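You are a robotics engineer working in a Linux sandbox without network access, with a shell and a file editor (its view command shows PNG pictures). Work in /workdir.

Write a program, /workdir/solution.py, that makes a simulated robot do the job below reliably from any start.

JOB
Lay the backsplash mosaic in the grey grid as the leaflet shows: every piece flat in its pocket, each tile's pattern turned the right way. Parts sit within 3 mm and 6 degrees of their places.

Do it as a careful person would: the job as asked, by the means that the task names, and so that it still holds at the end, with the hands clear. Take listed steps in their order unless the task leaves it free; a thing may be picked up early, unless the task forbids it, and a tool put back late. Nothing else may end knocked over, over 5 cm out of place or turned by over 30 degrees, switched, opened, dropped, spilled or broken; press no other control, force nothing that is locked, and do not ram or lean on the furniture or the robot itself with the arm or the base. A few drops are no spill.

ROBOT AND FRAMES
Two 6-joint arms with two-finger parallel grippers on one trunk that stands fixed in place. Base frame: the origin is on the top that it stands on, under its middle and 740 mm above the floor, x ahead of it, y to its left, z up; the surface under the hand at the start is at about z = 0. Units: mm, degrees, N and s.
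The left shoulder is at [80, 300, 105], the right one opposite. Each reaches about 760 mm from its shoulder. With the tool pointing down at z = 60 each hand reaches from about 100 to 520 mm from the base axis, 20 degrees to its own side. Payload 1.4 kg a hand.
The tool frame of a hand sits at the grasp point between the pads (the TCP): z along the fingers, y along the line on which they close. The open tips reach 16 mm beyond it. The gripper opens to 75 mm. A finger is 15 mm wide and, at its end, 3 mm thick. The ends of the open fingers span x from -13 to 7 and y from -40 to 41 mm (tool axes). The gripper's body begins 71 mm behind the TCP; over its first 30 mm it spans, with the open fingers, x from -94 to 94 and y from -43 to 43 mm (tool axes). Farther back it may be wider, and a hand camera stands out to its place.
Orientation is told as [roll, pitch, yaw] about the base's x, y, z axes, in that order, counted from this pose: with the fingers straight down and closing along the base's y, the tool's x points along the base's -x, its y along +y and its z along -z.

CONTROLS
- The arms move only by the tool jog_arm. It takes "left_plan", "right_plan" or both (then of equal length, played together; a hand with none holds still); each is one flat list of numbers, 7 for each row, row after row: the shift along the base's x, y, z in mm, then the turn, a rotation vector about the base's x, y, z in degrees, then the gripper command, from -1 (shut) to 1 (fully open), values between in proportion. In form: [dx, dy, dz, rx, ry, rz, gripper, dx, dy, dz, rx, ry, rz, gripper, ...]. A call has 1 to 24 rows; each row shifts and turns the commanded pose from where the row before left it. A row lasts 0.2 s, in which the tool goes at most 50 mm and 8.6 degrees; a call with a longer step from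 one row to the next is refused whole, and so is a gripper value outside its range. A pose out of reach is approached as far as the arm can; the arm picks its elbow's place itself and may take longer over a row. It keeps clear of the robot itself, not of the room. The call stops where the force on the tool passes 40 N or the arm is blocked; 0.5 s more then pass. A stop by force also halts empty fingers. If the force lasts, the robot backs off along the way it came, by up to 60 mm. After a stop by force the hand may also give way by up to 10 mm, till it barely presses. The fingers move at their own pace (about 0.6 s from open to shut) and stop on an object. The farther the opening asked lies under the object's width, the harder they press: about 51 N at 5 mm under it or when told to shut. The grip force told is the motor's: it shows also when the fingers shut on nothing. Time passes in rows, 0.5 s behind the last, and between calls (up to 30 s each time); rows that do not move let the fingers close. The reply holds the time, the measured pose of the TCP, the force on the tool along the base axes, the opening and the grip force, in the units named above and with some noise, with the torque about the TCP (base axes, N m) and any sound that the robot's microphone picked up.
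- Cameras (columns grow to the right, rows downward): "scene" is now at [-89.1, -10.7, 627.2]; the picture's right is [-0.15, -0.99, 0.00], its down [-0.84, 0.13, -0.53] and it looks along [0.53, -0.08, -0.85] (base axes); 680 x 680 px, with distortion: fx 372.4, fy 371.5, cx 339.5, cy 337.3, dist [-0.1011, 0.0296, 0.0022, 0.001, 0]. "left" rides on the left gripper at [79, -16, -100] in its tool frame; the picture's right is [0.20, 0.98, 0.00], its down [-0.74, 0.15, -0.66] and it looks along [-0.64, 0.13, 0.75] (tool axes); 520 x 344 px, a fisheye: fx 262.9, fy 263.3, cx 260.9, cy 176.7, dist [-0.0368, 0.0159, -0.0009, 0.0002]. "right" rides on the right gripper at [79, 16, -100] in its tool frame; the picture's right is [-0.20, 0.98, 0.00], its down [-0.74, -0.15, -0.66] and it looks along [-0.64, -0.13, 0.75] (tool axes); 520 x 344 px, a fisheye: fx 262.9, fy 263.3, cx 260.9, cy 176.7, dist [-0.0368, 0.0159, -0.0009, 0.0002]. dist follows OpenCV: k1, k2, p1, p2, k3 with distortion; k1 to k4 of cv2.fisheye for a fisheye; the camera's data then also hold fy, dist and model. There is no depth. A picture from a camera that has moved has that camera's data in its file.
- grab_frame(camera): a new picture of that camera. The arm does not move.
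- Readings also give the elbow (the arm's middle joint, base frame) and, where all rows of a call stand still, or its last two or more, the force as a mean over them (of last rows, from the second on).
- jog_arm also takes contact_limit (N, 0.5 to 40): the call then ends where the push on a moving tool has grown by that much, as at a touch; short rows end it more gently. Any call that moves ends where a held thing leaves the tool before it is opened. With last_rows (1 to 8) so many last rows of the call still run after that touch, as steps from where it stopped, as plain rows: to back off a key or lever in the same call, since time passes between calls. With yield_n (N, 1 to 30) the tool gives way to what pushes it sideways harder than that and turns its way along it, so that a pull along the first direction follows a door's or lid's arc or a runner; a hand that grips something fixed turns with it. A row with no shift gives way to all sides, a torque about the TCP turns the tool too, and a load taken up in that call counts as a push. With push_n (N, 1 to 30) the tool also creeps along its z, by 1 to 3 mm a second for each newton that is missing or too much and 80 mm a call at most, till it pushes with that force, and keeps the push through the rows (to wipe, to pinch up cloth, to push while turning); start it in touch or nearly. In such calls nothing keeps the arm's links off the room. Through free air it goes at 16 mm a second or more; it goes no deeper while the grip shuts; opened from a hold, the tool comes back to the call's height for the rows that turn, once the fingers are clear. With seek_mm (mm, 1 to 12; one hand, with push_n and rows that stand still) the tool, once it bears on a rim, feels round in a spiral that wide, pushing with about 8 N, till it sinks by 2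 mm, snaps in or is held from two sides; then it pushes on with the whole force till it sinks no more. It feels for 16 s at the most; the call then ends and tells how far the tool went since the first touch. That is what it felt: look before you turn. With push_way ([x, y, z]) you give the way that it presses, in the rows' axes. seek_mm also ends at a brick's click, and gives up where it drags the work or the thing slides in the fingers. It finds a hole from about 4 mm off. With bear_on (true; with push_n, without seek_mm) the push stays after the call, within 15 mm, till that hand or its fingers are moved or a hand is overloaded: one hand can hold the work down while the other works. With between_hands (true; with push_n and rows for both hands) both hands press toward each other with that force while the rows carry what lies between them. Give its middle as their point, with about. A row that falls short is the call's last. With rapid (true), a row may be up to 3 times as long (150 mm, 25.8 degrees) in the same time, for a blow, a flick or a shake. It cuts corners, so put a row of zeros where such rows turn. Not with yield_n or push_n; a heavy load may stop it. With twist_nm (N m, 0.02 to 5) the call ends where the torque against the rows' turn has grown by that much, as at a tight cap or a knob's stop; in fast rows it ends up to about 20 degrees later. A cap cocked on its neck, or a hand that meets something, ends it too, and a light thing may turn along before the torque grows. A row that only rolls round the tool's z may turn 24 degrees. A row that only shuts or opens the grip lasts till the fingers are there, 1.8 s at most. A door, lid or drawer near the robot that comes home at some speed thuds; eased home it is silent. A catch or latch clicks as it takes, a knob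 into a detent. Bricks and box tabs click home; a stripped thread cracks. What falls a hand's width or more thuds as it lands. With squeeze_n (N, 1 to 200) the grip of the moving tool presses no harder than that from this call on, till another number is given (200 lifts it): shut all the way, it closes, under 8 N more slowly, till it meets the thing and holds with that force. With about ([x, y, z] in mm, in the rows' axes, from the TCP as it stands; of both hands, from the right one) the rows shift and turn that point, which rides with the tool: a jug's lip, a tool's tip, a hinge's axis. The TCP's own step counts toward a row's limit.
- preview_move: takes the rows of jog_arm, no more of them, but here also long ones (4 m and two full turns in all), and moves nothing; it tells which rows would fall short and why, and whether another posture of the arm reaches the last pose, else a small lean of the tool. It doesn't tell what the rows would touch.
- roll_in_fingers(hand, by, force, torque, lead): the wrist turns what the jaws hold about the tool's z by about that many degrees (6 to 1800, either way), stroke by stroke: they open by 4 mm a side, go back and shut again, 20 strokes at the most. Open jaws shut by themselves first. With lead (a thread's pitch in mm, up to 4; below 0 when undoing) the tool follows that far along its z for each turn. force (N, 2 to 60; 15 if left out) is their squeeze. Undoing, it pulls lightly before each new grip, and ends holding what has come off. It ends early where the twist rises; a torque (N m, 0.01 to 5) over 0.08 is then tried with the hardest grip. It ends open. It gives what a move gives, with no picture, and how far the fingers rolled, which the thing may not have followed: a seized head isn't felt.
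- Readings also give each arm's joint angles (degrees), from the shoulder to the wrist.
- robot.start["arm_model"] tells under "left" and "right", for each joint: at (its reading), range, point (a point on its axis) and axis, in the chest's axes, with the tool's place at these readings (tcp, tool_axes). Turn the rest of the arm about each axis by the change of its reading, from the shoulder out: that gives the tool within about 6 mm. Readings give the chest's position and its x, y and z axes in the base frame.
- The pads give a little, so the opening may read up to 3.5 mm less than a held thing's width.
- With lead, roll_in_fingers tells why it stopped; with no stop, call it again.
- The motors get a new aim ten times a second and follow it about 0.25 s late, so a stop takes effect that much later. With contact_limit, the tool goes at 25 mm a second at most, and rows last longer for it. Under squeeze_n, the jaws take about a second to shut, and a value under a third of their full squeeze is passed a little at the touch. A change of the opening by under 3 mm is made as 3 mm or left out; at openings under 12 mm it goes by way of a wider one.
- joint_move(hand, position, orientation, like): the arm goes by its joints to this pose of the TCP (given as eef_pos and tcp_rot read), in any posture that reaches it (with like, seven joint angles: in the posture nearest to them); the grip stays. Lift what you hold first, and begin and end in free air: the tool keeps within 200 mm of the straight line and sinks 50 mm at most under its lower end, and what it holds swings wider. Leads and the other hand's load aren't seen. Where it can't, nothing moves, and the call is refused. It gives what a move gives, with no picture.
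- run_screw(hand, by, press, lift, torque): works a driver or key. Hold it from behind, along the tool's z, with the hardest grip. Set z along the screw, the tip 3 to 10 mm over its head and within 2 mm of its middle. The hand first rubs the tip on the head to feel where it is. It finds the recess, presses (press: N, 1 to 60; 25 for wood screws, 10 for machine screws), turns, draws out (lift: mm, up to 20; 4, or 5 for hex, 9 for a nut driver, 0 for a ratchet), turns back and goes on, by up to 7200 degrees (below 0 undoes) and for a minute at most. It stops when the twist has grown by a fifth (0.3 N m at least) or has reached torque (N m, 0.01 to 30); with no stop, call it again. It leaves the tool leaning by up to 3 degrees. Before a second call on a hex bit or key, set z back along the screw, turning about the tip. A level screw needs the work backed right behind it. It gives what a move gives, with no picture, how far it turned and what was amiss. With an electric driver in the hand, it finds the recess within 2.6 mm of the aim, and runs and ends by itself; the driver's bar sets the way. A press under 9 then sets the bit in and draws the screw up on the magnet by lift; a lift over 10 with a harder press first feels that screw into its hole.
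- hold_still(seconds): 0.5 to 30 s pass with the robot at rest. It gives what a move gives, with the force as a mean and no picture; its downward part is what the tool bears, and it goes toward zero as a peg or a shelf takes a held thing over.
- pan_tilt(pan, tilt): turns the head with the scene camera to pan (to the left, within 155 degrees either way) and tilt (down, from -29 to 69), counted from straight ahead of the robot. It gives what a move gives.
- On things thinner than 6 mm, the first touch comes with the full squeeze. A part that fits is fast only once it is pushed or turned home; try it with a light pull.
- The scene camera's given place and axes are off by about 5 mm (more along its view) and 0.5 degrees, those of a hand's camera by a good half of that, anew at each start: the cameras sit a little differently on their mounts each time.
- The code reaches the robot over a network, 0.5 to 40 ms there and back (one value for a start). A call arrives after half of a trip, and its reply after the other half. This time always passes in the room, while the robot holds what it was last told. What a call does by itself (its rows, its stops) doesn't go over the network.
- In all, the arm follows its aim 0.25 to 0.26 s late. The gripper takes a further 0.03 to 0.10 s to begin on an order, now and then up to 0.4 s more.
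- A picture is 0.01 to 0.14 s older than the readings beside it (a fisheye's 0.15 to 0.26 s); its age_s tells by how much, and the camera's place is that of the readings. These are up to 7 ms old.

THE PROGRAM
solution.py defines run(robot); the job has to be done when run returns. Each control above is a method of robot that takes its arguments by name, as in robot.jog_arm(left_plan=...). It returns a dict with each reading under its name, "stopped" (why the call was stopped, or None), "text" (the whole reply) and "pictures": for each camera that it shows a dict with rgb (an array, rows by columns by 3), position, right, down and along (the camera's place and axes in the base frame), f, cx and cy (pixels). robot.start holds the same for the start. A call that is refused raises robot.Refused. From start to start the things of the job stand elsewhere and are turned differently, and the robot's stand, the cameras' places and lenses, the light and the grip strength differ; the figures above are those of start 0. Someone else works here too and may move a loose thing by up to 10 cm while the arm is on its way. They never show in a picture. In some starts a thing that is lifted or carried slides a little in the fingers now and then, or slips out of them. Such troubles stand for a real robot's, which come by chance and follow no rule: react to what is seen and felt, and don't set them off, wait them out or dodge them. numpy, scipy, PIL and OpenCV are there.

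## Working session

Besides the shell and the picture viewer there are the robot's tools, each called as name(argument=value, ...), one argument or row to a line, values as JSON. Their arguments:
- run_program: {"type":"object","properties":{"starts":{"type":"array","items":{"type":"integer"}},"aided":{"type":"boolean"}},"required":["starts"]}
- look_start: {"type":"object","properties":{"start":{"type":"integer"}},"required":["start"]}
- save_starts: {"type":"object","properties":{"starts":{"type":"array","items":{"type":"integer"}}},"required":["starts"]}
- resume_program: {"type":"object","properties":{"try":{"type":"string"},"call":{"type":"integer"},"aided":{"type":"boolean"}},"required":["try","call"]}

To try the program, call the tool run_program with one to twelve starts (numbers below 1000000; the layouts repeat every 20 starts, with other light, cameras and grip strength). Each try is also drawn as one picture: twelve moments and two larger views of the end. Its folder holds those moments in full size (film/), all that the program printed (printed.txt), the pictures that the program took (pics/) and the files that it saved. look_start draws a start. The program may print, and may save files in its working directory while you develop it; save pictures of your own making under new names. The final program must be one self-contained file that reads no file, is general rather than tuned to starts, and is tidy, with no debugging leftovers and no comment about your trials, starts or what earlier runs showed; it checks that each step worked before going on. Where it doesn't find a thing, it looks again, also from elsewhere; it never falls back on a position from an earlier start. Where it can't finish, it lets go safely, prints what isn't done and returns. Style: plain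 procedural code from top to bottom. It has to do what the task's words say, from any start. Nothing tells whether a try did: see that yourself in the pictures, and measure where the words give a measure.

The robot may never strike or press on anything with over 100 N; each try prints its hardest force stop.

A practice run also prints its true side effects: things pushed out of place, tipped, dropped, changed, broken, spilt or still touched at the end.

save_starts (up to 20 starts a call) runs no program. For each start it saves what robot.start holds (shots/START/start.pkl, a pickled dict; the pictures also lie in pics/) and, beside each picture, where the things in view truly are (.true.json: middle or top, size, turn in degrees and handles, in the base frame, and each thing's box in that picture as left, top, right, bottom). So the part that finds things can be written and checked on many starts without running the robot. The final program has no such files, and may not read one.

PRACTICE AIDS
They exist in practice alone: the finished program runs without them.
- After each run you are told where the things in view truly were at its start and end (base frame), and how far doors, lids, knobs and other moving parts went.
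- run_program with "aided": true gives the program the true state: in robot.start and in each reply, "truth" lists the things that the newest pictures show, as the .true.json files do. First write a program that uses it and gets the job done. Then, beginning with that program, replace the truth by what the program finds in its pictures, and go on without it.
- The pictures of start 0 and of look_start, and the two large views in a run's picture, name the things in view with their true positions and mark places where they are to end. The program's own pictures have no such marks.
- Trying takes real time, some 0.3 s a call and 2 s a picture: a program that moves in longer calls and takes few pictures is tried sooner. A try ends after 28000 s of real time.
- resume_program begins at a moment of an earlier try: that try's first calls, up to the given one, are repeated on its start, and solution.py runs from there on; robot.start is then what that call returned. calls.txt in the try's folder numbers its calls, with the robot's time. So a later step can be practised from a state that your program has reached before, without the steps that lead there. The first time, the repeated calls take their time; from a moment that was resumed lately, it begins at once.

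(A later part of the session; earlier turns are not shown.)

```bash
cd /workdir && wc -l src/*.py && cat src/a_base.py
```

```text
  271 src/a_base.py
  339 src/b_vision.py
  414 src/c_arm.py
  750 src/d_job.py
 1774 total
"""Lay the backsplash mosaic of the leaflet in the grey grid.

The head camera finds the grid and the pieces. Each arm is then calibrated on the grid with its hand
camera, and every piece is picked, lowered into its pocket and checked under that camera.
Poses are 4 x 4 matrices in the base frame; units are mm and degrees.
"""
from functools import lru_cache
from itertools import combinations, permutations, product

import cv2
import numpy as np
from scipy.fft import irfft2, next_fast_len, rfft2
from scipy.ndimage import gaussian_filter1d
from scipy.optimize import linear_sum_assignment, lsq_linear
from scipy.spatial.transform import Rotation

# The things of the job. A piece's frame lies in the middle of its top face, the grid's on its floor.
TILES = ('blue', 'yellow', 'green', 'red')
STRIPS = ('long', 'short')
CORNERS = ('corner', 'toppled')  # a corner piece that stands, and one that lies on its side
SIZE = {'long': (204, 16, 15), 'short': (152, 16, 15), 'corner': (16, 16, 19), 'toppled': (19, 16, 16),
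        **{kind: (48, 48, 10) for kind in TILES}}
TILE_ROUNDING, CORNER_ROUNDING = 0.8, 1.5
STRIP_RIM = np.array([0.3, 0.3, 1.4])  # how far in and down from its edges a strip's bright top seems to end
SYMMETRY = {'grid': 180, 'long': 180, 'short': 180, 'corner': 90, 'toppled': 180, **{kind: 360 for kind in TILES}}
COLOUR = {'blue': (45, 80, 160), 'yellow': (215, 165, 45), 'green': (50, 135, 90), 'red': (175, 55, 50),
          'long': (220, 218, 205), 'short': (220, 218, 205), 'corner': (45, 45, 48), 'toppled': (45, 45, 48),
          'grid': (115, 130, 145), 'leaflet': (185, 190, 198), 'white': (225, 225, 215), 'wood': (180, 158, 115)}
SIDE_LIGHT = (0.64, 0.59, 0.48)
BOARD, STAND, FLOOR, RIM = 12.0, 19.0, 16.0, 21.0
GRID_INSIDE, GRID_OUTSIDE, BOARD_OUTSIDE = (99.0, 125.1), (105.8, 131.9), (160, 435)
RIBS_X, RIBS_Y = (-78, -26, 26, 78), (-104, -52, 0, 52, 104)
LEAFLET, LEAFLET_TILT, LEAFLET_FOOT = (150, 211), 60, 4.7

# The leaflet's steps: kind, place in the grid and turn of each piece.
STEPS = (
    (('blue', 52, 78, 180), ('yellow', 52, 26, 180), ('yellow', 52, -26, 90), ('blue', 52, -78, 90)),
    (('green', 0, 78, 0), ('red', 0, 26, 180), ('red', 0, -26, 0), ('green', 0, -78, 180)),
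    (('blue', -52, 78, -90), ('yellow', -52, 26, -90), ('yellow', -52, -26, 0), ('blue', -52, -78, 0)),
    (('short', 0, 114, 0), ('short', 0, -114, 0), ('long', 88, 0, 90), ('long', -88, 0, 90)),
    (('corner', 88, 114, 0), ('corner', 88, -114, 0), ('corner', -88, 114, 0), ('corner', -88, -114, 0)),
)

# The hand, in tool axes. The points of a finger and its slide are x, distance outward from its pad, and z.
DOWN = np.diag([-1.0, 1.0, -1.0])
OPEN = 75.0
FINGER_EDGES = (((6.02, 2.92, 16), (6.54, 7.42, -11.71), 1), ((6.54, 7.42, -11.71), (6.64, 21.13, -45), 1),
                ((-6.89, 0, 16), (-47.9, 0, -40), -1), ((6.02, 0, 16), (-6.89, 0, 16), -1))
FINGER_PARTS = (((6, 0, 16), (6, 3, 16), (-7, 0, 16), (-7, 3, 16),
                 (7, 0, -12), (7, 7.5, -12), (-27, 0, -12), (-27, 6, -12)),
                ((7, 0, -12), (7, 7.5, -12), (-27, 0, -12), (-27, 6, -12), (7, 0, -48), (7, 26, -48),
                 (-52, 0, -48), (7, 0, -75), (7, 26, -75), (-52, 0, -75)))
FINGER_SLIDE = ((7, 26, -48), (-94, 26, -54), (-94, 26, -75), (-20, 35, -70))
HAND_BODY = ((20, 43, -71), (-94, 43, -71), (-94, 43, -101), (100, 32, -83), (100, 32, -115))
TIP = (-0.4, 0, 16)
JOINTS = [0, 1, 3, 4, 5, 6]
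LAG = np.array([0.07, 0.22, 0.1, 0.33, 0.4, 0.55])  # by how much friction holds each joint back

# Heights: of the hand over a piece while it looks, and of a carried piece's underside.
HOVER, CARRY = 45, 47


# ---------------------------------------------------------------- geometry

def pose_of(place=(0, 0, 0), turn=(0, 0, 0)):
    """The pose with this place and this rotation vector."""
    pose = np.eye(4)
    pose[:3, :3] = Rotation.from_rotvec(np.radians(turn)).as_matrix()
    pose[:3, 3] = place
    return pose


def pose_with_axes(place, axes):
    return pose_of(place, Rotation.from_matrix(np.transpose(axes)).as_rotvec(degrees=True))


def level_pose(place, yaw):
    return pose_of(place, (0, 0, yaw))


def inverse(pose):
    return np.linalg.inv(pose)


def apply(pose, points):
    return np.asarray(points, float) @ pose[:3, :3].T + pose[:3, 3]


def difference(a, b):
    """Shift and rotation vector that lead from pose b to pose a."""
    turn = Rotation.from_matrix(a[:3, :3] @ b[:3, :3].T).as_rotvec()
    return np.r_[a[:3, 3] - b[:3, 3], np.degrees(turn)]


def motion_about(pivot, change):
    """The motion that shifts the pivot by change[:3] and turns about it by change[3:]."""
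    motion = pose_of(turn=change[3:])
    motion[:3, 3] = pivot + change[:3] - motion[:3, :3] @ pivot
    return motion


def raised(pose, height):
    return pose_of((0, 0, height)) @ pose


def turned_towards(pose, reference, period):
    """The pose turned about its own z by whole periods, to come nearest to the reference."""
    turn = yaw_of(inverse(reference) @ pose)
    return pose @ level_pose((0, 0, 0), wrapped(turn, period) - turn)


def yaw_of(pose):
    return np.degrees(np.arctan2(pose[1, 0], pose[0, 0]))


def tilt_of(pose):
    return np.degrees(np.arccos(np.clip(pose[2, 2], -1, 1)))


def wrapped(angle, period=360):
    return (angle + period / 2) % period - period / 2


def unit(vectors):
    return vectors / (np.linalg.norm(vectors, axis=-1, keepdims=True) + 1e-12)


def filled(corners, steps):
    """Points along all the lines between these corners."""
    corners = np.array(corners, float)
    return np.vstack([(corners[:, None] * (steps - k) + corners * k).reshape(-1, 3) / steps for k in range(1, steps // 2 + 1)])


def spread(*sigmas):
    return np.diag(np.square(sigmas, dtype=float))


# ---------------------------------------------------------------- what the things look like

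def is_white(kind, x, y):
    """Where a tile's pattern is white."""
    if kind == 'blue':
        return np.abs(np.hypot(x - 24, y - 24) - 26.15) < 9.75
    if kind == 'red':
        return np.abs(np.hypot(x, y - 24) - 13.7) < 7.1
    if kind == 'yellow':
        return x + y > 6.05
    if kind == 'green':
        return (np.abs(x) < 20.1) & (y < 20 - 1.25 * np.abs(x)) & (y > 4.05 - 1.205 * np.abs(x))
    return np.zeros(np.shape(x), bool)


@lru_cache(None)
def blocks(kind):
    """The boxes that a thing is made of, as lowest and highest corner."""
    if kind == 'leaflet':
        return [(-np.r_[LEAFLET, 0.5], np.r_[LEAFLET, 0])]
    if kind != 'grid':
        x, y, z = np.array(SIZE[kind]) * (0.5, 0.5, 1)
        return [(np.array([-x, -y, -z]), np.array([x, y, 0]))]
    (ix, iy), (ox, oy), rim = GRID_INSIDE, GRID_OUTSIDE, RIM - FLOOR
    corners = [((-ox, -oy, BOARD - FLOOR), (ox, oy, 0))]
    for s in (-1, 1):
        corners += [((s * ix, -oy, 0), (s * ox, oy, rim)), ((-ix, s * iy, 0), (ix, s * oy, rim))]
    return [(np.minimum(a, b), np.maximum(a, b)) for a, b in corners]


def line(a, b, trust=1.0, margin=2.0, spacing=2.2, rib=False, bulge=(0, 0, 0)):
    """Samples along an edge: point, direction, bulge, how far it can be trusted, and whether it is a rib's flank.

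    The points of a rounded edge lie on its axis, and the bulge leads from there to the middle of the rounding.
    """
    a, b = np.array(a, float), np.array(b, float)
    length, way = np.linalg.norm(b - a), unit(b - a)
    along = np.linspace(margin, length - margin, max(3, int(length / spacing)))
    return np.c_[a + along[:, None] * way, np.tile(np.r_[way, bulge, trust, rib], (len(along), 1))]


def rectangle(x, y, z, trust=1.0, spacing=2.2):
    corners = [(x, y, z), (-x, y, z), (-x, -y, z), (x, -y, z)]
    return [line(corners[i - 1], corners[i], trust, spacing=spacing) for i in range(4)]


def arc(x, y, radius, first, last, count):
    a = np.radians(np.linspace(first, last, count))
    return np.c_[x + radius * np.cos(a), y + radius * np.sin(a), 0 * a, -np.sin(a), np.cos(a),
                 np.tile((0, 0, 0, 0, 1, 0), (count, 1))]


@lru_cache(None)
def outline(kind):
    """Samples of all the edges of a thing. Edges at its foot lie in shadow and are trusted less."""
    if kind == 'grid':
        rim = RIM - FLOOR
        edges = rectangle(*GRID_OUTSIDE, rim, 1, 4) + rectangle(*GRID_INSIDE, rim, 0.9, 4)
        edges += rectangle(*GRID_OUTSIDE, BOARD - FLOOR, 0.1, 4)
        for s in (-1, 1):
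            edges += [line((x + s, -104 * s, 1.65), (x + s, 104 * s, 1.65), 0.4, 5, 6, True) for x in RIBS_X]
            edges += [line((78 * s, y + s, 1.65), (-78 * s, y + s, 1.65), 0.4, 5, 6, True) for y in RIBS_Y]
        return np.vstack(edges)
    if kind == 'leaflet':
        return np.vstack(rectangle(*LEAFLET, 0, 1, 8))
    if kind in STRIPS:
        x, y, z = np.array(SIZE[kind]) * (0.5, 0.5, 0) - STRIP_RIM
        return np.vstack([line((s * x, -y, z), (s * x, y, z), 1, 2.5, 1) for s in (-1, 1)]
                         + [line((-x, s * y, z), (x, s * y, z), 1, 4, 3.5) for s in (-1, 1)])
    half, middle, edges = np.array(SIZE[kind]) / 2 - TILE_ROUNDING, (0, 0, -SIZE[kind][2] / 2), []
    for axis, i, j in product(range(3), (-1, 1), (-1, 1)):
        way, side = np.roll((1, 0, 0), axis), np.roll((0, i, j), axis)
        edges.append(line(middle + half * (side - way), middle + half * (side + way), (0.15, 0.4, 1)[side[2] + 1],
                          1.2, 2.2 if half @ way > 10 else 1.2, bulge=TILE_ROUNDING * unit(side)))
    if kind == 'blue':
        edges += [arc(24, 24, 16.4, 188, 262, 10), arc(24, 24, 35.9, 184, 266, 22)]
    if kind == 'red':
        edges += [arc(0, 24, 6.6, 195, 345, 10), arc(0, 24, 20.8, 186, 354, 28)]
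    if kind == 'yellow':
        edges += [line((-17.95, 24, 0), (24, -17.95, 0), margin=4)]
    if kind == 'green':
        for side in (-20.1, 20.1):
            edges += [line((0, 20, 0), (side, -5.1, 0)), line((0, 4.05, 0), (side, -20.2, 0), margin=3),
                      line((side, -5.1, 0), (side, -20.2, 0), margin=3)]
    return np.vstack(edges)


@lru_cache(None)
def probes(kind):
    """For each half of each border of a corner piece's faces: five rows of points that lead inward, and the normal."""
    half, rows, normals = np.array(SIZE[kind]) / 2, [], []
    for (up, out, along), i, j, k in product(permutations(np.eye(3)), (-1, 1), (-1, 1), (-1, 1)):
        across = out @ half - np.array([1.3, 2.1, 3.1, 4.1, 5.1])[:, None, None]
        lengths = (along @ half - 2.2) * np.array([0.2, 0.55, 0.9])[:, None]
        rows.append(i * up * half + j * out * across + k * along * lengths - (0, 0, half[2]))
        normals.append(i * up)
    return np.array(rows), np.array(normals)


def footprint(kind):
    """Points all over a piece's underside."""
    return np.mgrid[-0.4:0.5:0.2, -0.4:0.5:0.2, -1:0].reshape(3, -1).T * SIZE[kind]


def trace(eye, rays, things):
    """For each ray from the eye: the index of the thing that it meets (or -1), the colour and the distance."""
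    who, far = np.full(len(rays), -1), np.full(len(rays), 1e9)
    colour = np.tile(np.array(COLOUR['wood'], float), (len(rays), 1))
    for index, thing in enumerate(things):
        kind, back = thing['kind'], inverse(thing['pose'])
        origin, ways = apply(back, eye), rays @ back[:3, :3].T
        near = np.flatnonzero(origin @ origin - (ways @ origin) ** 2 < np.sum(np.square(blocks(kind)[0][0])) + 99)
        ways = np.where(np.abs(ways[near]) < 1e-9, 1e-9, ways[near])
        for low, high in blocks(kind) if len(near) else ():
            t1, t2 = (low - origin) / ways, (high - origin) / ways
            entries = np.minimum(t1, t2)
            t = entries.max(1)
            hit = (t < np.maximum(t1, t2).min(1)) & (t > 0) & (t < far[near])
            face, point = entries[hit].argmax(1), origin + ways[hit] * t[hit, None]
            shade = np.where(face[:, None] == 2, 1, 0.6 if kind == 'grid' else SIDE_LIGHT) * COLOUR[kind]
            shade[(face == 2) & (point[:, 2] > -1) & is_white(kind, point[:, 0], point[:, 1])] = COLOUR['white']
            who[near[hit]], colour[near[hit]], far[near[hit]] = index, shade, t[hit]
    return who, colour, far


def heights_under(points, things):
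    """Height of the highest of the things, or else of the board or the table, at each point."""
    eye = np.r_[points[:, :2].mean(0), 1e4]
    rays = unit(points - eye)
    far = trace(eye, rays, things)[2]
    on_board = (np.abs(apply(inverse(things[0]['pose']), points)[:, :2]) < BOARD_OUTSIDE).all(1)
    return np.maximum(eye[2] + far * rays[:, 2], BOARD * on_board)
```

```bash
cd /workdir && cat src/b_vision.py
```

```text
# ---------------------------------------------------------------- pictures

def view_of(picture):
    """A picture with the pose that its camera reports and a map of the pixels that can be used."""
    pose = pose_with_axes(picture['position'], [picture['right'], picture['down'], picture['along']])
    image = picture['rgb'].astype(np.float32)
    return dict(picture, pose=pose, image=image, clear=np.ones(image.shape[:2], np.uint8))


def project(view, points):
    """Pixels of points of the base frame. Points far outside the view land off the picture."""
    x, y, z = np.moveaxis(apply(inverse(view['pose']), points), -1, 0)
    k, off_axis = view['dist'], np.hypot(x, y) + 1e-9
    if view['model'] == 'fisheye':
        angle = np.minimum(np.arctan2(off_axis, z), 1.5)
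        scale = angle * np.polyval([k[3], k[2], k[1], k[0], 1], angle ** 2) / off_axis
        u, v = x * scale, y * scale
    else:
        z = np.maximum(z, off_axis / 2)
        x, y = x / z, y / z
        r2 = x * x + y * y
        scale = np.polyval([k[4], k[1], k[0], 1], r2)
        u = x * scale + 2 * k[2] * x * y + k[3] * (r2 + 2 * x * x)
        v = y * scale + 2 * k[3] * x * y + k[2] * (r2 + 2 * y * y)
    return np.stack([view['f'] * u + view['cx'], view['fy'] * v + view['cy']], -1)


def sample(image, pixels, method=cv2.INTER_LINEAR):
    return cv2.remap(image, pixels.astype(np.float32), None, method)


def disc(radius):
    return cv2.getStructuringElement(cv2.MORPH_ELLIPSE, (2 * radius + 1, 2 * radius + 1))


def finger_hulls(gap):
    """Points all over each convex part of the two fingers, in tool axes."""
    parts = [(np.array(part) + (0, gap / 2, 0)) * (1, side, 1) for part in FINGER_PARTS for side in (-1, 1)]
    return [filled(part, 3) for part in parts]


def mask_hand(view, mount, gap):
    """Strike the fingers, the gripper and the fisheye's dark corners from the usable pixels."""
    hidden = np.zeros_like(view['clear'])
    for points in finger_hulls(gap):
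        pixels = project(dict(view, pose=mount), points).round().astype(np.int32)
        cv2.fillConvexPoly(hidden, cv2.convexHull(pixels), 1)
    rows, columns = np.indices(hidden.shape)
    hidden[(np.hypot(columns - view['cx'], rows - view['cy']) > view['f']) | (rows > view['cy'] + 105)] = 1
    hidden[:1], hidden[:, :1], hidden[:, -1:] = 1, 1, 1
    view['clear'] = 1 - cv2.dilate(hidden, disc(3))


def tones(colours):
    """Brightness and two hues on a log scale, where light and colour cast only add a constant."""
    mix = np.array([[0.2, 0.2, 0.2], [1, -1, 0], [0.35, 0.35, -0.7]])
    return (np.log(np.maximum(colours, 0) + 15) @ mix.T).astype(np.float32)


def strip_faults(view, kind, pose):
    """In how many ways this isn't such a strip: it is whiter than either side, and goes on as far as its kind does."""
    along = np.r_[8:70:12, SIZE['long'][0] / 2 - np.array([12, 9, 6])]
    rows = [[(side * x, y, 0) for x in along] for y in (0, -24, 24) for side in (-1, 1)]
    pixels = project(view, apply(pose, rows))
    middle, left, right = tones(sample(view['image'], pixels))[..., 2].reshape(3, 2, -1)
    clear = sample(view['clear'], pixels, cv2.INTER_NEAREST).reshape(3, 2, -1) > 0
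    goes_on = np.median(middle[:, -3:], 1) < np.median(middle[:, :-3]) + 0.08
    whiter = (np.minimum(left, right) > middle + 0.04)[clear.all(0)]
    return np.where(clear[0, :, -3:].all(1), goes_on != (kind == 'long'), 0.2).sum() + (whiter.sum() < 0.4 * len(whiter))


def slid_to_end(view, kind, pose):
    """A strip's pose slid along itself until its near end fits the picture.

    The brightness falls in two steps there: from the top to the end face, and from that to the dark grid.
    """
    side, slides, fit = np.sign(apply(inverse(pose), view['pose'][:3, 3])[0]), np.arange(-12, 12, 0.2), 0
    for z, weight in ((-0.4, 1), (-13.5, 2)):
        rows = [[(side * (SIZE[kind][0] / 2 - 0.2 + slide), y, z) for slide in slides] for y in range(-4, 5, 2)]
        pixels = project(view, apply(pose, rows))
        fall = -gaussian_filter1d(tones(sample(view['image'], pixels))[..., 0].mean(0), 2, order=1)
        fit = fit + weight * np.maximum(fall, 0) ** 0.7 * (pixels[..., 1].min(0) > 5)
    return pose @ pose_of((side * slides[np.argmax(fit)], 0, 0))


def search(view, kind, centre, radius):
    """Level poses near the centre at which the picture looks like a thing of this kind: (score, pose), best first."""
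    size = 2 * np.array(GRID_OUTSIDE) if kind == 'grid' else SIZE[kind][:2]
    length, eye = np.hypot(*size), view['pose'][:3, 3]
    step = 1.5 if kind in CORNERS else 2 if kind in TILES else 3 if kind in STRIPS else 5
    margin, reach = 5 if kind in CORNERS else 4, int(radius / step)
    half = int((length / 2 + 15) / step) + margin

    def plane(n):
        return np.asarray(centre) + step * np.moveaxis(np.mgrid[-n:n + 1, -n:n + 1, 0:1], 0, -1)[:, :, 0]

    def spectrum(a):
        return rfft2(a.astype(np.float32), shape, axes=(0, 1))

    def sums(product):
        return irfft2(product, shape, axes=(0, 1))[:2 * reach + 1, :2 * reach + 1]

    pixels = project(view, plane(half + reach))
    shape = (next_fast_len(len(pixels), True),) * 2
    blur = max(0.3, 0.4 * step * view['f'] / np.linalg.norm(eye - centre))
    image = tones(sample(cv2.GaussianBlur(view['image'], None, blur), pixels))
    clear = sample(view['clear'], pixels, cv2.INTER_NEAREST)
    f_clear, f_image = spectrum(clear), spectrum(clear[..., None] * image)
    f_square = spectrum(clear * (image ** 2).sum(2))
    rays = unit(plane(half) - eye).reshape(-1, 3)
    yaws = np.arange(0, SYMMETRY[kind], 15 if length < 100 else 3) - 90
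    scores = []
    for yaw in yaws:
        who, colour, _ = trace(eye, rays, [dict(kind=kind, pose=level_pose(centre, yaw))])
        body = (who == 0).astype(np.uint8).reshape(2 * half + 1, -1)
        weight = body + cv2.dilate(body, disc(margin))
        model = tones(cv2.GaussianBlur(colour.reshape(*body.shape, 3), None, 0.6))
        f_weight, f_model = spectrum(weight).conj(), spectrum(weight[..., None] * model).conj()
        count = np.maximum(sums(f_clear * f_weight), 1)
        seen, expected = sums(f_image * f_weight[..., None]), sums(f_clear[..., None] * f_model)
        both = sums((f_image * f_model).sum(2)) - (seen * expected).sum(2) / count
        in_image = sums(f_square * f_weight) - (seen ** 2).sum(2) / count
        in_model = sums(f_clear * spectrum(weight * (model ** 2).sum(2)).conj()) - (expected ** 2).sum(2) / count
        in_model = np.maximum(in_model, 0.1)
        scale = np.sqrt(np.maximum(in_image, 0.15 * in_model) * in_model)
        scores.append(both / scale * np.clip(count / weight.sum() / 0.3 - 1, 0, 1))
    best, turn = np.max(scores, 0).astype(np.float32), yaws[np.argmax(scores, 0)]
    peaks = np.argwhere((best >= cv2.dilate(best, disc(3))) & (best > 0.35))
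    found = [(float(best[i, j]), level_pose(plane(reach)[i, j], turn[i, j])) for i, j in peaks]
    if kind in STRIPS:
        found = [(score - 0.25 * strip_faults(view, kind, pose), pose) for score, pose in found]
    return sorted(found, key=lambda match: -match[0])[:6]


def edge_pixels(view, points, ways, across):
    """Pixels of edge samples, and the edges' normals in the picture on the side of 'across'."""
    pixels = project(view, points)
    tangent = unit(project(view, points + 0.2 * ways) - pixels)
    normal = np.c_[-tangent[:, 1], tangent[:, 0]]
    return pixels, normal * np.sign(((project(view, points + 0.2 * across) - pixels) * normal).sum(1))[:, None]


def edge_samples(eye, thing):
    """A thing's edge samples in the base frame: point, direction, depth in its box, trust, and whether it is a rib's."""
    samples, pose = outline(thing['kind']), thing['pose']
    points, ways, bulge = apply(pose, samples[:, :3]), samples[:, 3:6] @ pose[:3, :3].T, samples[:, 6:9] @ pose[:3, :3].T
    # A rounded edge is seen where the rays graze it, or else as a crease along its middle.
    across, radius = unit(np.cross(points - eye, ways)), np.linalg.norm(bulge, axis=1)
    sideways, forward = (across * bulge).sum(1), (np.cross(across, ways) * bulge).sum(1)
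    angle = np.degrees(np.arctan2(np.abs(sideways), forward)) * (radius > 0)
    points = points + np.where(angle[:, None] < 45, bulge, across * (np.sign(sideways) * radius)[:, None])
    depth = 0.45 * radius + np.linalg.norm(STRIP_RIM) * (thing['kind'] in STRIPS)
    # A face that is seen very obliquely mirrors the background, so its far edge doesn't show.
    return np.c_[points, ways, depth, samples[:, 9:]][angle < 120]


def visible_edges(view, things, chosen):
    """The edge samples of the chosen things that show in the picture and can't be mistaken for their neighbours."""
    eye = view['pose'][:3, 3]
    parts = [edge_samples(eye, things[index]) for index in chosen]
    samples = np.c_[np.vstack(parts), np.repeat(chosen, [len(part) for part in parts])]
    samples = samples[sample(view['clear'], project(view, samples[None, :, :3]), cv2.INTER_NEAREST)[0] > 0]
    if len(samples) == 0:
        return dict(points=samples)
    points, ways, (depth, trust, rib, owner) = samples[:, :3], samples[:, 3:6], samples[:, 6:].T
    rays, distance = unit(points - eye), np.linalg.norm(points - eye, axis=1)
    across = np.cross(rays, ways)
    steps = np.array([-5, -2.5, -0.15, 0, 0.15, 2.5, 5])[:, None]
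    fan = unit(rays + (steps / view['f'] + np.sign(steps) * depth / distance)[..., None] * unit(across))
    who, colour, far = (a.reshape(7, len(rays), *a.shape[1:]) for a in trace(eye, fan.reshape(-1, 3), things))
    # Beside a piece, the grid's floor lies in shadow.
    colour[(who == 0) & (owner > 0) & (eye[2] + far * fan[..., 2] < RIM - 0.5)] *= 0.5
    change, beside = colour[4] - colour[2], np.diff(colour, axis=0)[[0, 1, 4, 5]]
    contrast = np.linalg.norm(change, axis=1)
    distinct = ((np.linalg.norm(beside[1:3], axis=2) < 0.5 * contrast).all(0)
                & ((beside * change).sum(2) < 0.6 * contrast ** 2).all(0) & (contrast > 40))
    shows = (far[3] > distance - 4) & (who[[2, 4]] == owner).any(0) & (np.linalg.norm(across, axis=1) > 0.25)
    keep = shows & np.where(rib, (who[1:6] == owner).all(0) & (across[:, 2] < 0.25 * rays[:, 2]), distinct)
    pixels, normal = edge_pixels(view, points[keep], ways[keep], unit(across[keep]))
    trust = trust * np.where((owner > 0) & (len(chosen) > 1), 0.3, 1)
    return dict(points=points[keep], pixels=pixels, normal=normal, trust=trust[keep], rib=rib[keep] > 0,
                owner=owner[keep],  # DEBUG
                before=colour[2][keep], after=colour[4][keep], inner=(who[2] == who[4])[keep])


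def measure_edges(view, edges, reach):
    """How far along its normal each edge lies from where it is expected, in pixels, and how strong it is."""
    def slope(profile):
        return (profile[:, 4:] + profile[:, 3:-1] - profile[:, 1:-3] - profile[:, :-4]) / 2

    steps, normal = np.arange(-reach - 2, reach + 2.1, 0.5), edges['normal']
    pixels = edges['pixels'][:, None] + steps[:, None] * normal[:, None]
    tangent = np.c_[-normal[:, 1], normal[:, 0]][:, None]
    profile = np.mean([sample(view['image'], pixels + t * tangent, cv2.INTER_CUBIC) for t in (-1.2, 0, 1.2)], 0)
    profile, steps, rows = np.maximum(profile, 0), steps[2:-2], np.arange(len(normal))
    before, after = edges['before'], edges['after']
    change = unit(after) - unit(before)
    same_hue = np.linalg.norm(change, axis=1) < 0.16
    plain = same_hue | (np.maximum(before[:, 2], after[:, 2]) > 200)
    change[plain] = (after - before)[plain] * (0.6, 0.8, 1)
    # A rib's flank shows as a dark line, which is a rising edge of the profile's slope.
    rib = edges['rib']
    profile[rib], change[rib] = np.maximum(128 + 5 * gaussian_filter1d(profile[rib], 2.5, axis=1, order=1), 0), 1
    score = (slope(profile) * unit(change)[:, None]).sum(2)
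    # Which of a thing's own faces is the brighter depends on the light.
    crease = same_hue & edges['inner'] & ~rib
    score[crease] = np.maximum(score[crease], -0.7 * score[crease])
    middle = score[:, 2:-2]
    peaks = np.where((middle >= score[:, 1:-3]) & (middle > score[:, 3:-1]) & (middle > 3), middle, 0)
    at = np.argmax(peaks * np.exp(-0.5 * (steps[2:-2] / (reach + 0.5)) ** 2), axis=1)
    strength = peaks[rows, at]

    # Blur acts on the light itself, so the exact place is taken with the gamma undone.
    light = slope((profile / 255) ** 2.2)
    light = (light * unit(light[rows, at + 2])[:, None]).sum(2)
    at = at + 1 + np.argmax([light[rows, at + k] for k in (1, 2, 3)], axis=0)
    a, b, c = light[rows, at - 1], light[rows, at], light[rows, at + 1]
    return steps[at] + np.clip(0.25 * (a - c) / np.minimum(a - 2 * b + c, -1e-9), -0.75, 0.75), strength


def edge_equations(view, edges, reach, pivot):
    """For each edge sample: how it moves with a motion about the pivot, its offset, strength and trust."""
    points = edges['points']
    if len(points) == 0:
        return np.zeros((0, 9))
    moved = project(view, points + 0.1 * np.eye(3)[:, None]) - edges['pixels']
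    gradient = (moved * edges['normal']).sum(2).T / 0.1
    offset, strength = measure_edges(view, edges, reach)
    return np.c_[gradient, np.radians(np.cross(points - pivot, gradient)), offset, strength, edges['trust']]


def align(views, edges_after, pivot, covariance, reaches, start=np.zeros(6)):
    """The motion about the pivot that brings a model's edges onto those of the pictures.

    edges_after(view, motion) gives the model's edge samples; the covariance tells how far it may be expected to move.
    Gives the motion, its remaining covariance and the number and share of the edges that were found, or None.
    """
    x, prior = np.array(start, float), np.linalg.inv(covariance)
    for reach in reaches:
        edges = [edges_after(view, motion_about(pivot, x)) for view in views]
        table = np.vstack([edge_equations(*seen, reach, pivot + x[:3]) for seen in zip(views, edges)])
        if len(table) < 6:
            return None
        design, (offset, strength, trust) = table[:, :6], table[:, 6:].T
        # Neighbouring samples share their errors, hence the large variance of a single one.
        certainty = trust / (0.8 ** 2 + (10 / (strength + 1e-3)) ** 2)
        # From afar, only the clearest edges can be told from their neighbours.
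        certainty *= trust == 1 if reach > 6 else 1
        change = np.zeros(6)
        for width in np.geomspace(reach, max(0.6, reach / 4), 5):
            weight = certainty / (1 + ((offset - design @ change) / width) ** 2) ** 2
            information = design.T @ (design * weight[:, None]) + prior
            change = np.linalg.solve(information, design.T @ (weight * offset) - prior @ x)
        x = x + change
    found = (np.abs(offset - design @ change) < 1) & (strength > 0)
    return dict(motion=motion_about(pivot, x), covariance=np.linalg.inv(information), count=int(found.sum()),
                edges=dict(offset=offset, rest=offset - design @ change, strength=strength, **{k: np.concatenate([e[k] for e in edges if k in e]) for k in ('pixels', 'normal', 'trust')}, view=np.repeat([v.get('number', 0) for v in views], [len(e['points']) for e in edges])), x=x,  # DEBUG
                share=np.average(found, weights=trust))


def align_things(views, things, chosen, pivot, covariance, reaches, start=np.zeros(6)):
    """Align the chosen things as one rigid group, while the others only hide and back them."""
    def edges_after(view, motion):
        moved = [dict(t, pose=motion @ t['pose']) if i in chosen else t for i, t in enumerate(things)]
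        return visible_edges(view, moved, chosen)

    return align(views, edges_after, pivot, covariance, reaches, start)


def corner_scores(views, kind, turns, places):
    """How well a corner piece fits the pictures at each of these poses: about 1 where it lies, and below 0.5 elsewhere.

    Its glossy faces mirror their surroundings, so all that is asked is that they are smooth and end at their borders.
    """
    (rows, normals), total, weights = probes(kind), 0, 2 * len(views)
    normals, borders = normals @ turns.transpose(0, 2, 1), rows[:, 0, 1] @ turns.transpose(0, 2, 1) + places[:, None]
    for view in views:
        facing = (normals * unit(view['pose'][:3, 3] - borders)).sum(2)
        weight = np.clip((facing - 0.15) / 0.35, 0, 1) * (0.3 + 0.7 * np.maximum(normals[..., 2], 0) ** 2)
        guess, border = np.nonzero(weight)
        pixels = project(view, rows[border].reshape(-1, 15, 3) @ turns[guess].transpose(0, 2, 1) + places[guess, None])
        weight = weight[guess, border] * sample(view['clear'], pixels, cv2.INTER_NEAREST).all(1)
        profile = sample(view['tones'], pixels).reshape(-1, 5, 3, 3).mean(2)
        change = np.diff(profile, axis=1) * np.outer((1.25, 1, 1, 1), (27, 10, 14))
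        # The rounded rim is mostly brighter than the face.
        change[:, 0, 0] *= np.where(change[:, 0, 0] > 0, 0.6, 1)
        busy = 1 - 1 / (1 + (change ** 2).sum(2))
        total = total + np.bincount(guess, weight * (busy[:, 0] - busy[:, 2:].mean(1)), len(places))
        weights = weights + np.bincount(guess, weight, len(places))
    return 2.7 * total / weights


def align_corner(views, things, kind, pose, covariance):
    """The pose near this one at which a corner piece fits best, and its score, by a random search that narrows down."""
    random, root, half = np.random.default_rng(0), np.linalg.cholesky(covariance), np.array(SIZE[kind]) / 2
    views = [dict(view, tones=cv2.GaussianBlur(tones(view['image']), None, 0.85)) for view in views]
    # Only on the grid is the height of the ground known well enough to keep the piece above it.
    ground = heights_under(apply(pose, footprint(kind)), things).min()
    ground = ground - 0.2 if ground > BOARD else -np.inf
    stride = np.minimum(0.5, np.array([1.2, 1.2, 1.2, 6, 6, 5]) / np.sqrt(np.diag(covariance)))
    kept, scores = np.zeros((0, 6)), []
    tries = random.normal(size=(600, 6)) @ root.T * np.linspace(0, 1.2, 600)[:, None]
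    for step in range(11):
        turns = Rotation.from_rotvec(tries[:, 3:], degrees=True).as_matrix() @ pose[:3, :3]
        height = turns[:, 2, 2] * half[2] + np.abs(turns[:, 2]) @ (half - CORNER_ROUNDING) + CORNER_ROUNDING
        tries[:, 2] = np.maximum(tries[:, 2], ground + height - pose[2, 3])
        unlikely = 0.005 * (np.linalg.solve(root, tries.T) ** 2).sum(0)
        scores = np.r_[scores, corner_scores(views, kind, turns, pose[:3, 3] + tries[:, :3]) - unlikely]
        best = np.argsort(-scores)[:int(3 + 30 * 0.7 ** step)]
        kept, scores = np.vstack([kept, tries])[best], scores[best]
        tries = random.choice(kept, 200) + random.normal(size=(200, 6)) @ root.T * stride * 0.76 ** step
    return motion_about(pose[:3, 3], kept[0]) @ pose, scores[0]


def find_mount(view, nominal):
    """The camera's true pose on the hand, from the outline of the open fingers, or None."""
    view = dict(view, pose=nominal)
    parts = []
    for side in (-1, 1):
        for a, b, outward in FINGER_EDGES:
            a, b = (np.array([a, b]) + (0, OPEN / 2, 0)) * (1, side, 1)
            samples = line(a, b, 0.3 if a[2] - b[2] > 50 else 1)
            parts.append(np.c_[samples, np.tile((0, side * outward, 0), (len(samples), 1))])
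        samples = line((6.02, side * OPEN / 2, 16), (6.02, side * (OPEN / 2 + 2.92), 16), margin=0.95)
        parts.append(np.c_[samples, np.tile((0, 0, 1), (len(samples), 1))])
    samples = np.vstack(parts)
    never = np.zeros(len(samples), bool)

    def edges_after(view, motion):
        points = apply(motion, samples[:, :3])
        pixels, normal = edge_pixels(view, points, samples[:, 3:6], samples[:, 11:])
        return dict(points=points, pixels=pixels, normal=normal, trust=samples[:, 9], rib=never, inner=never,
                    before=np.full(points.shape, 40.0), after=np.full(points.shape, 210.0))

    fit = align([view], edges_after, nominal[:3, 3], spread(3, 3, 3, 0.2, 0.2, 0.2), (20, 14, 8, 5, 3, 2, 2))
    note('mount', view, fit)  # DEBUG
    return inverse(fit['motion']) @ nominal if fit and fit['share'] > 0.6 else None
```

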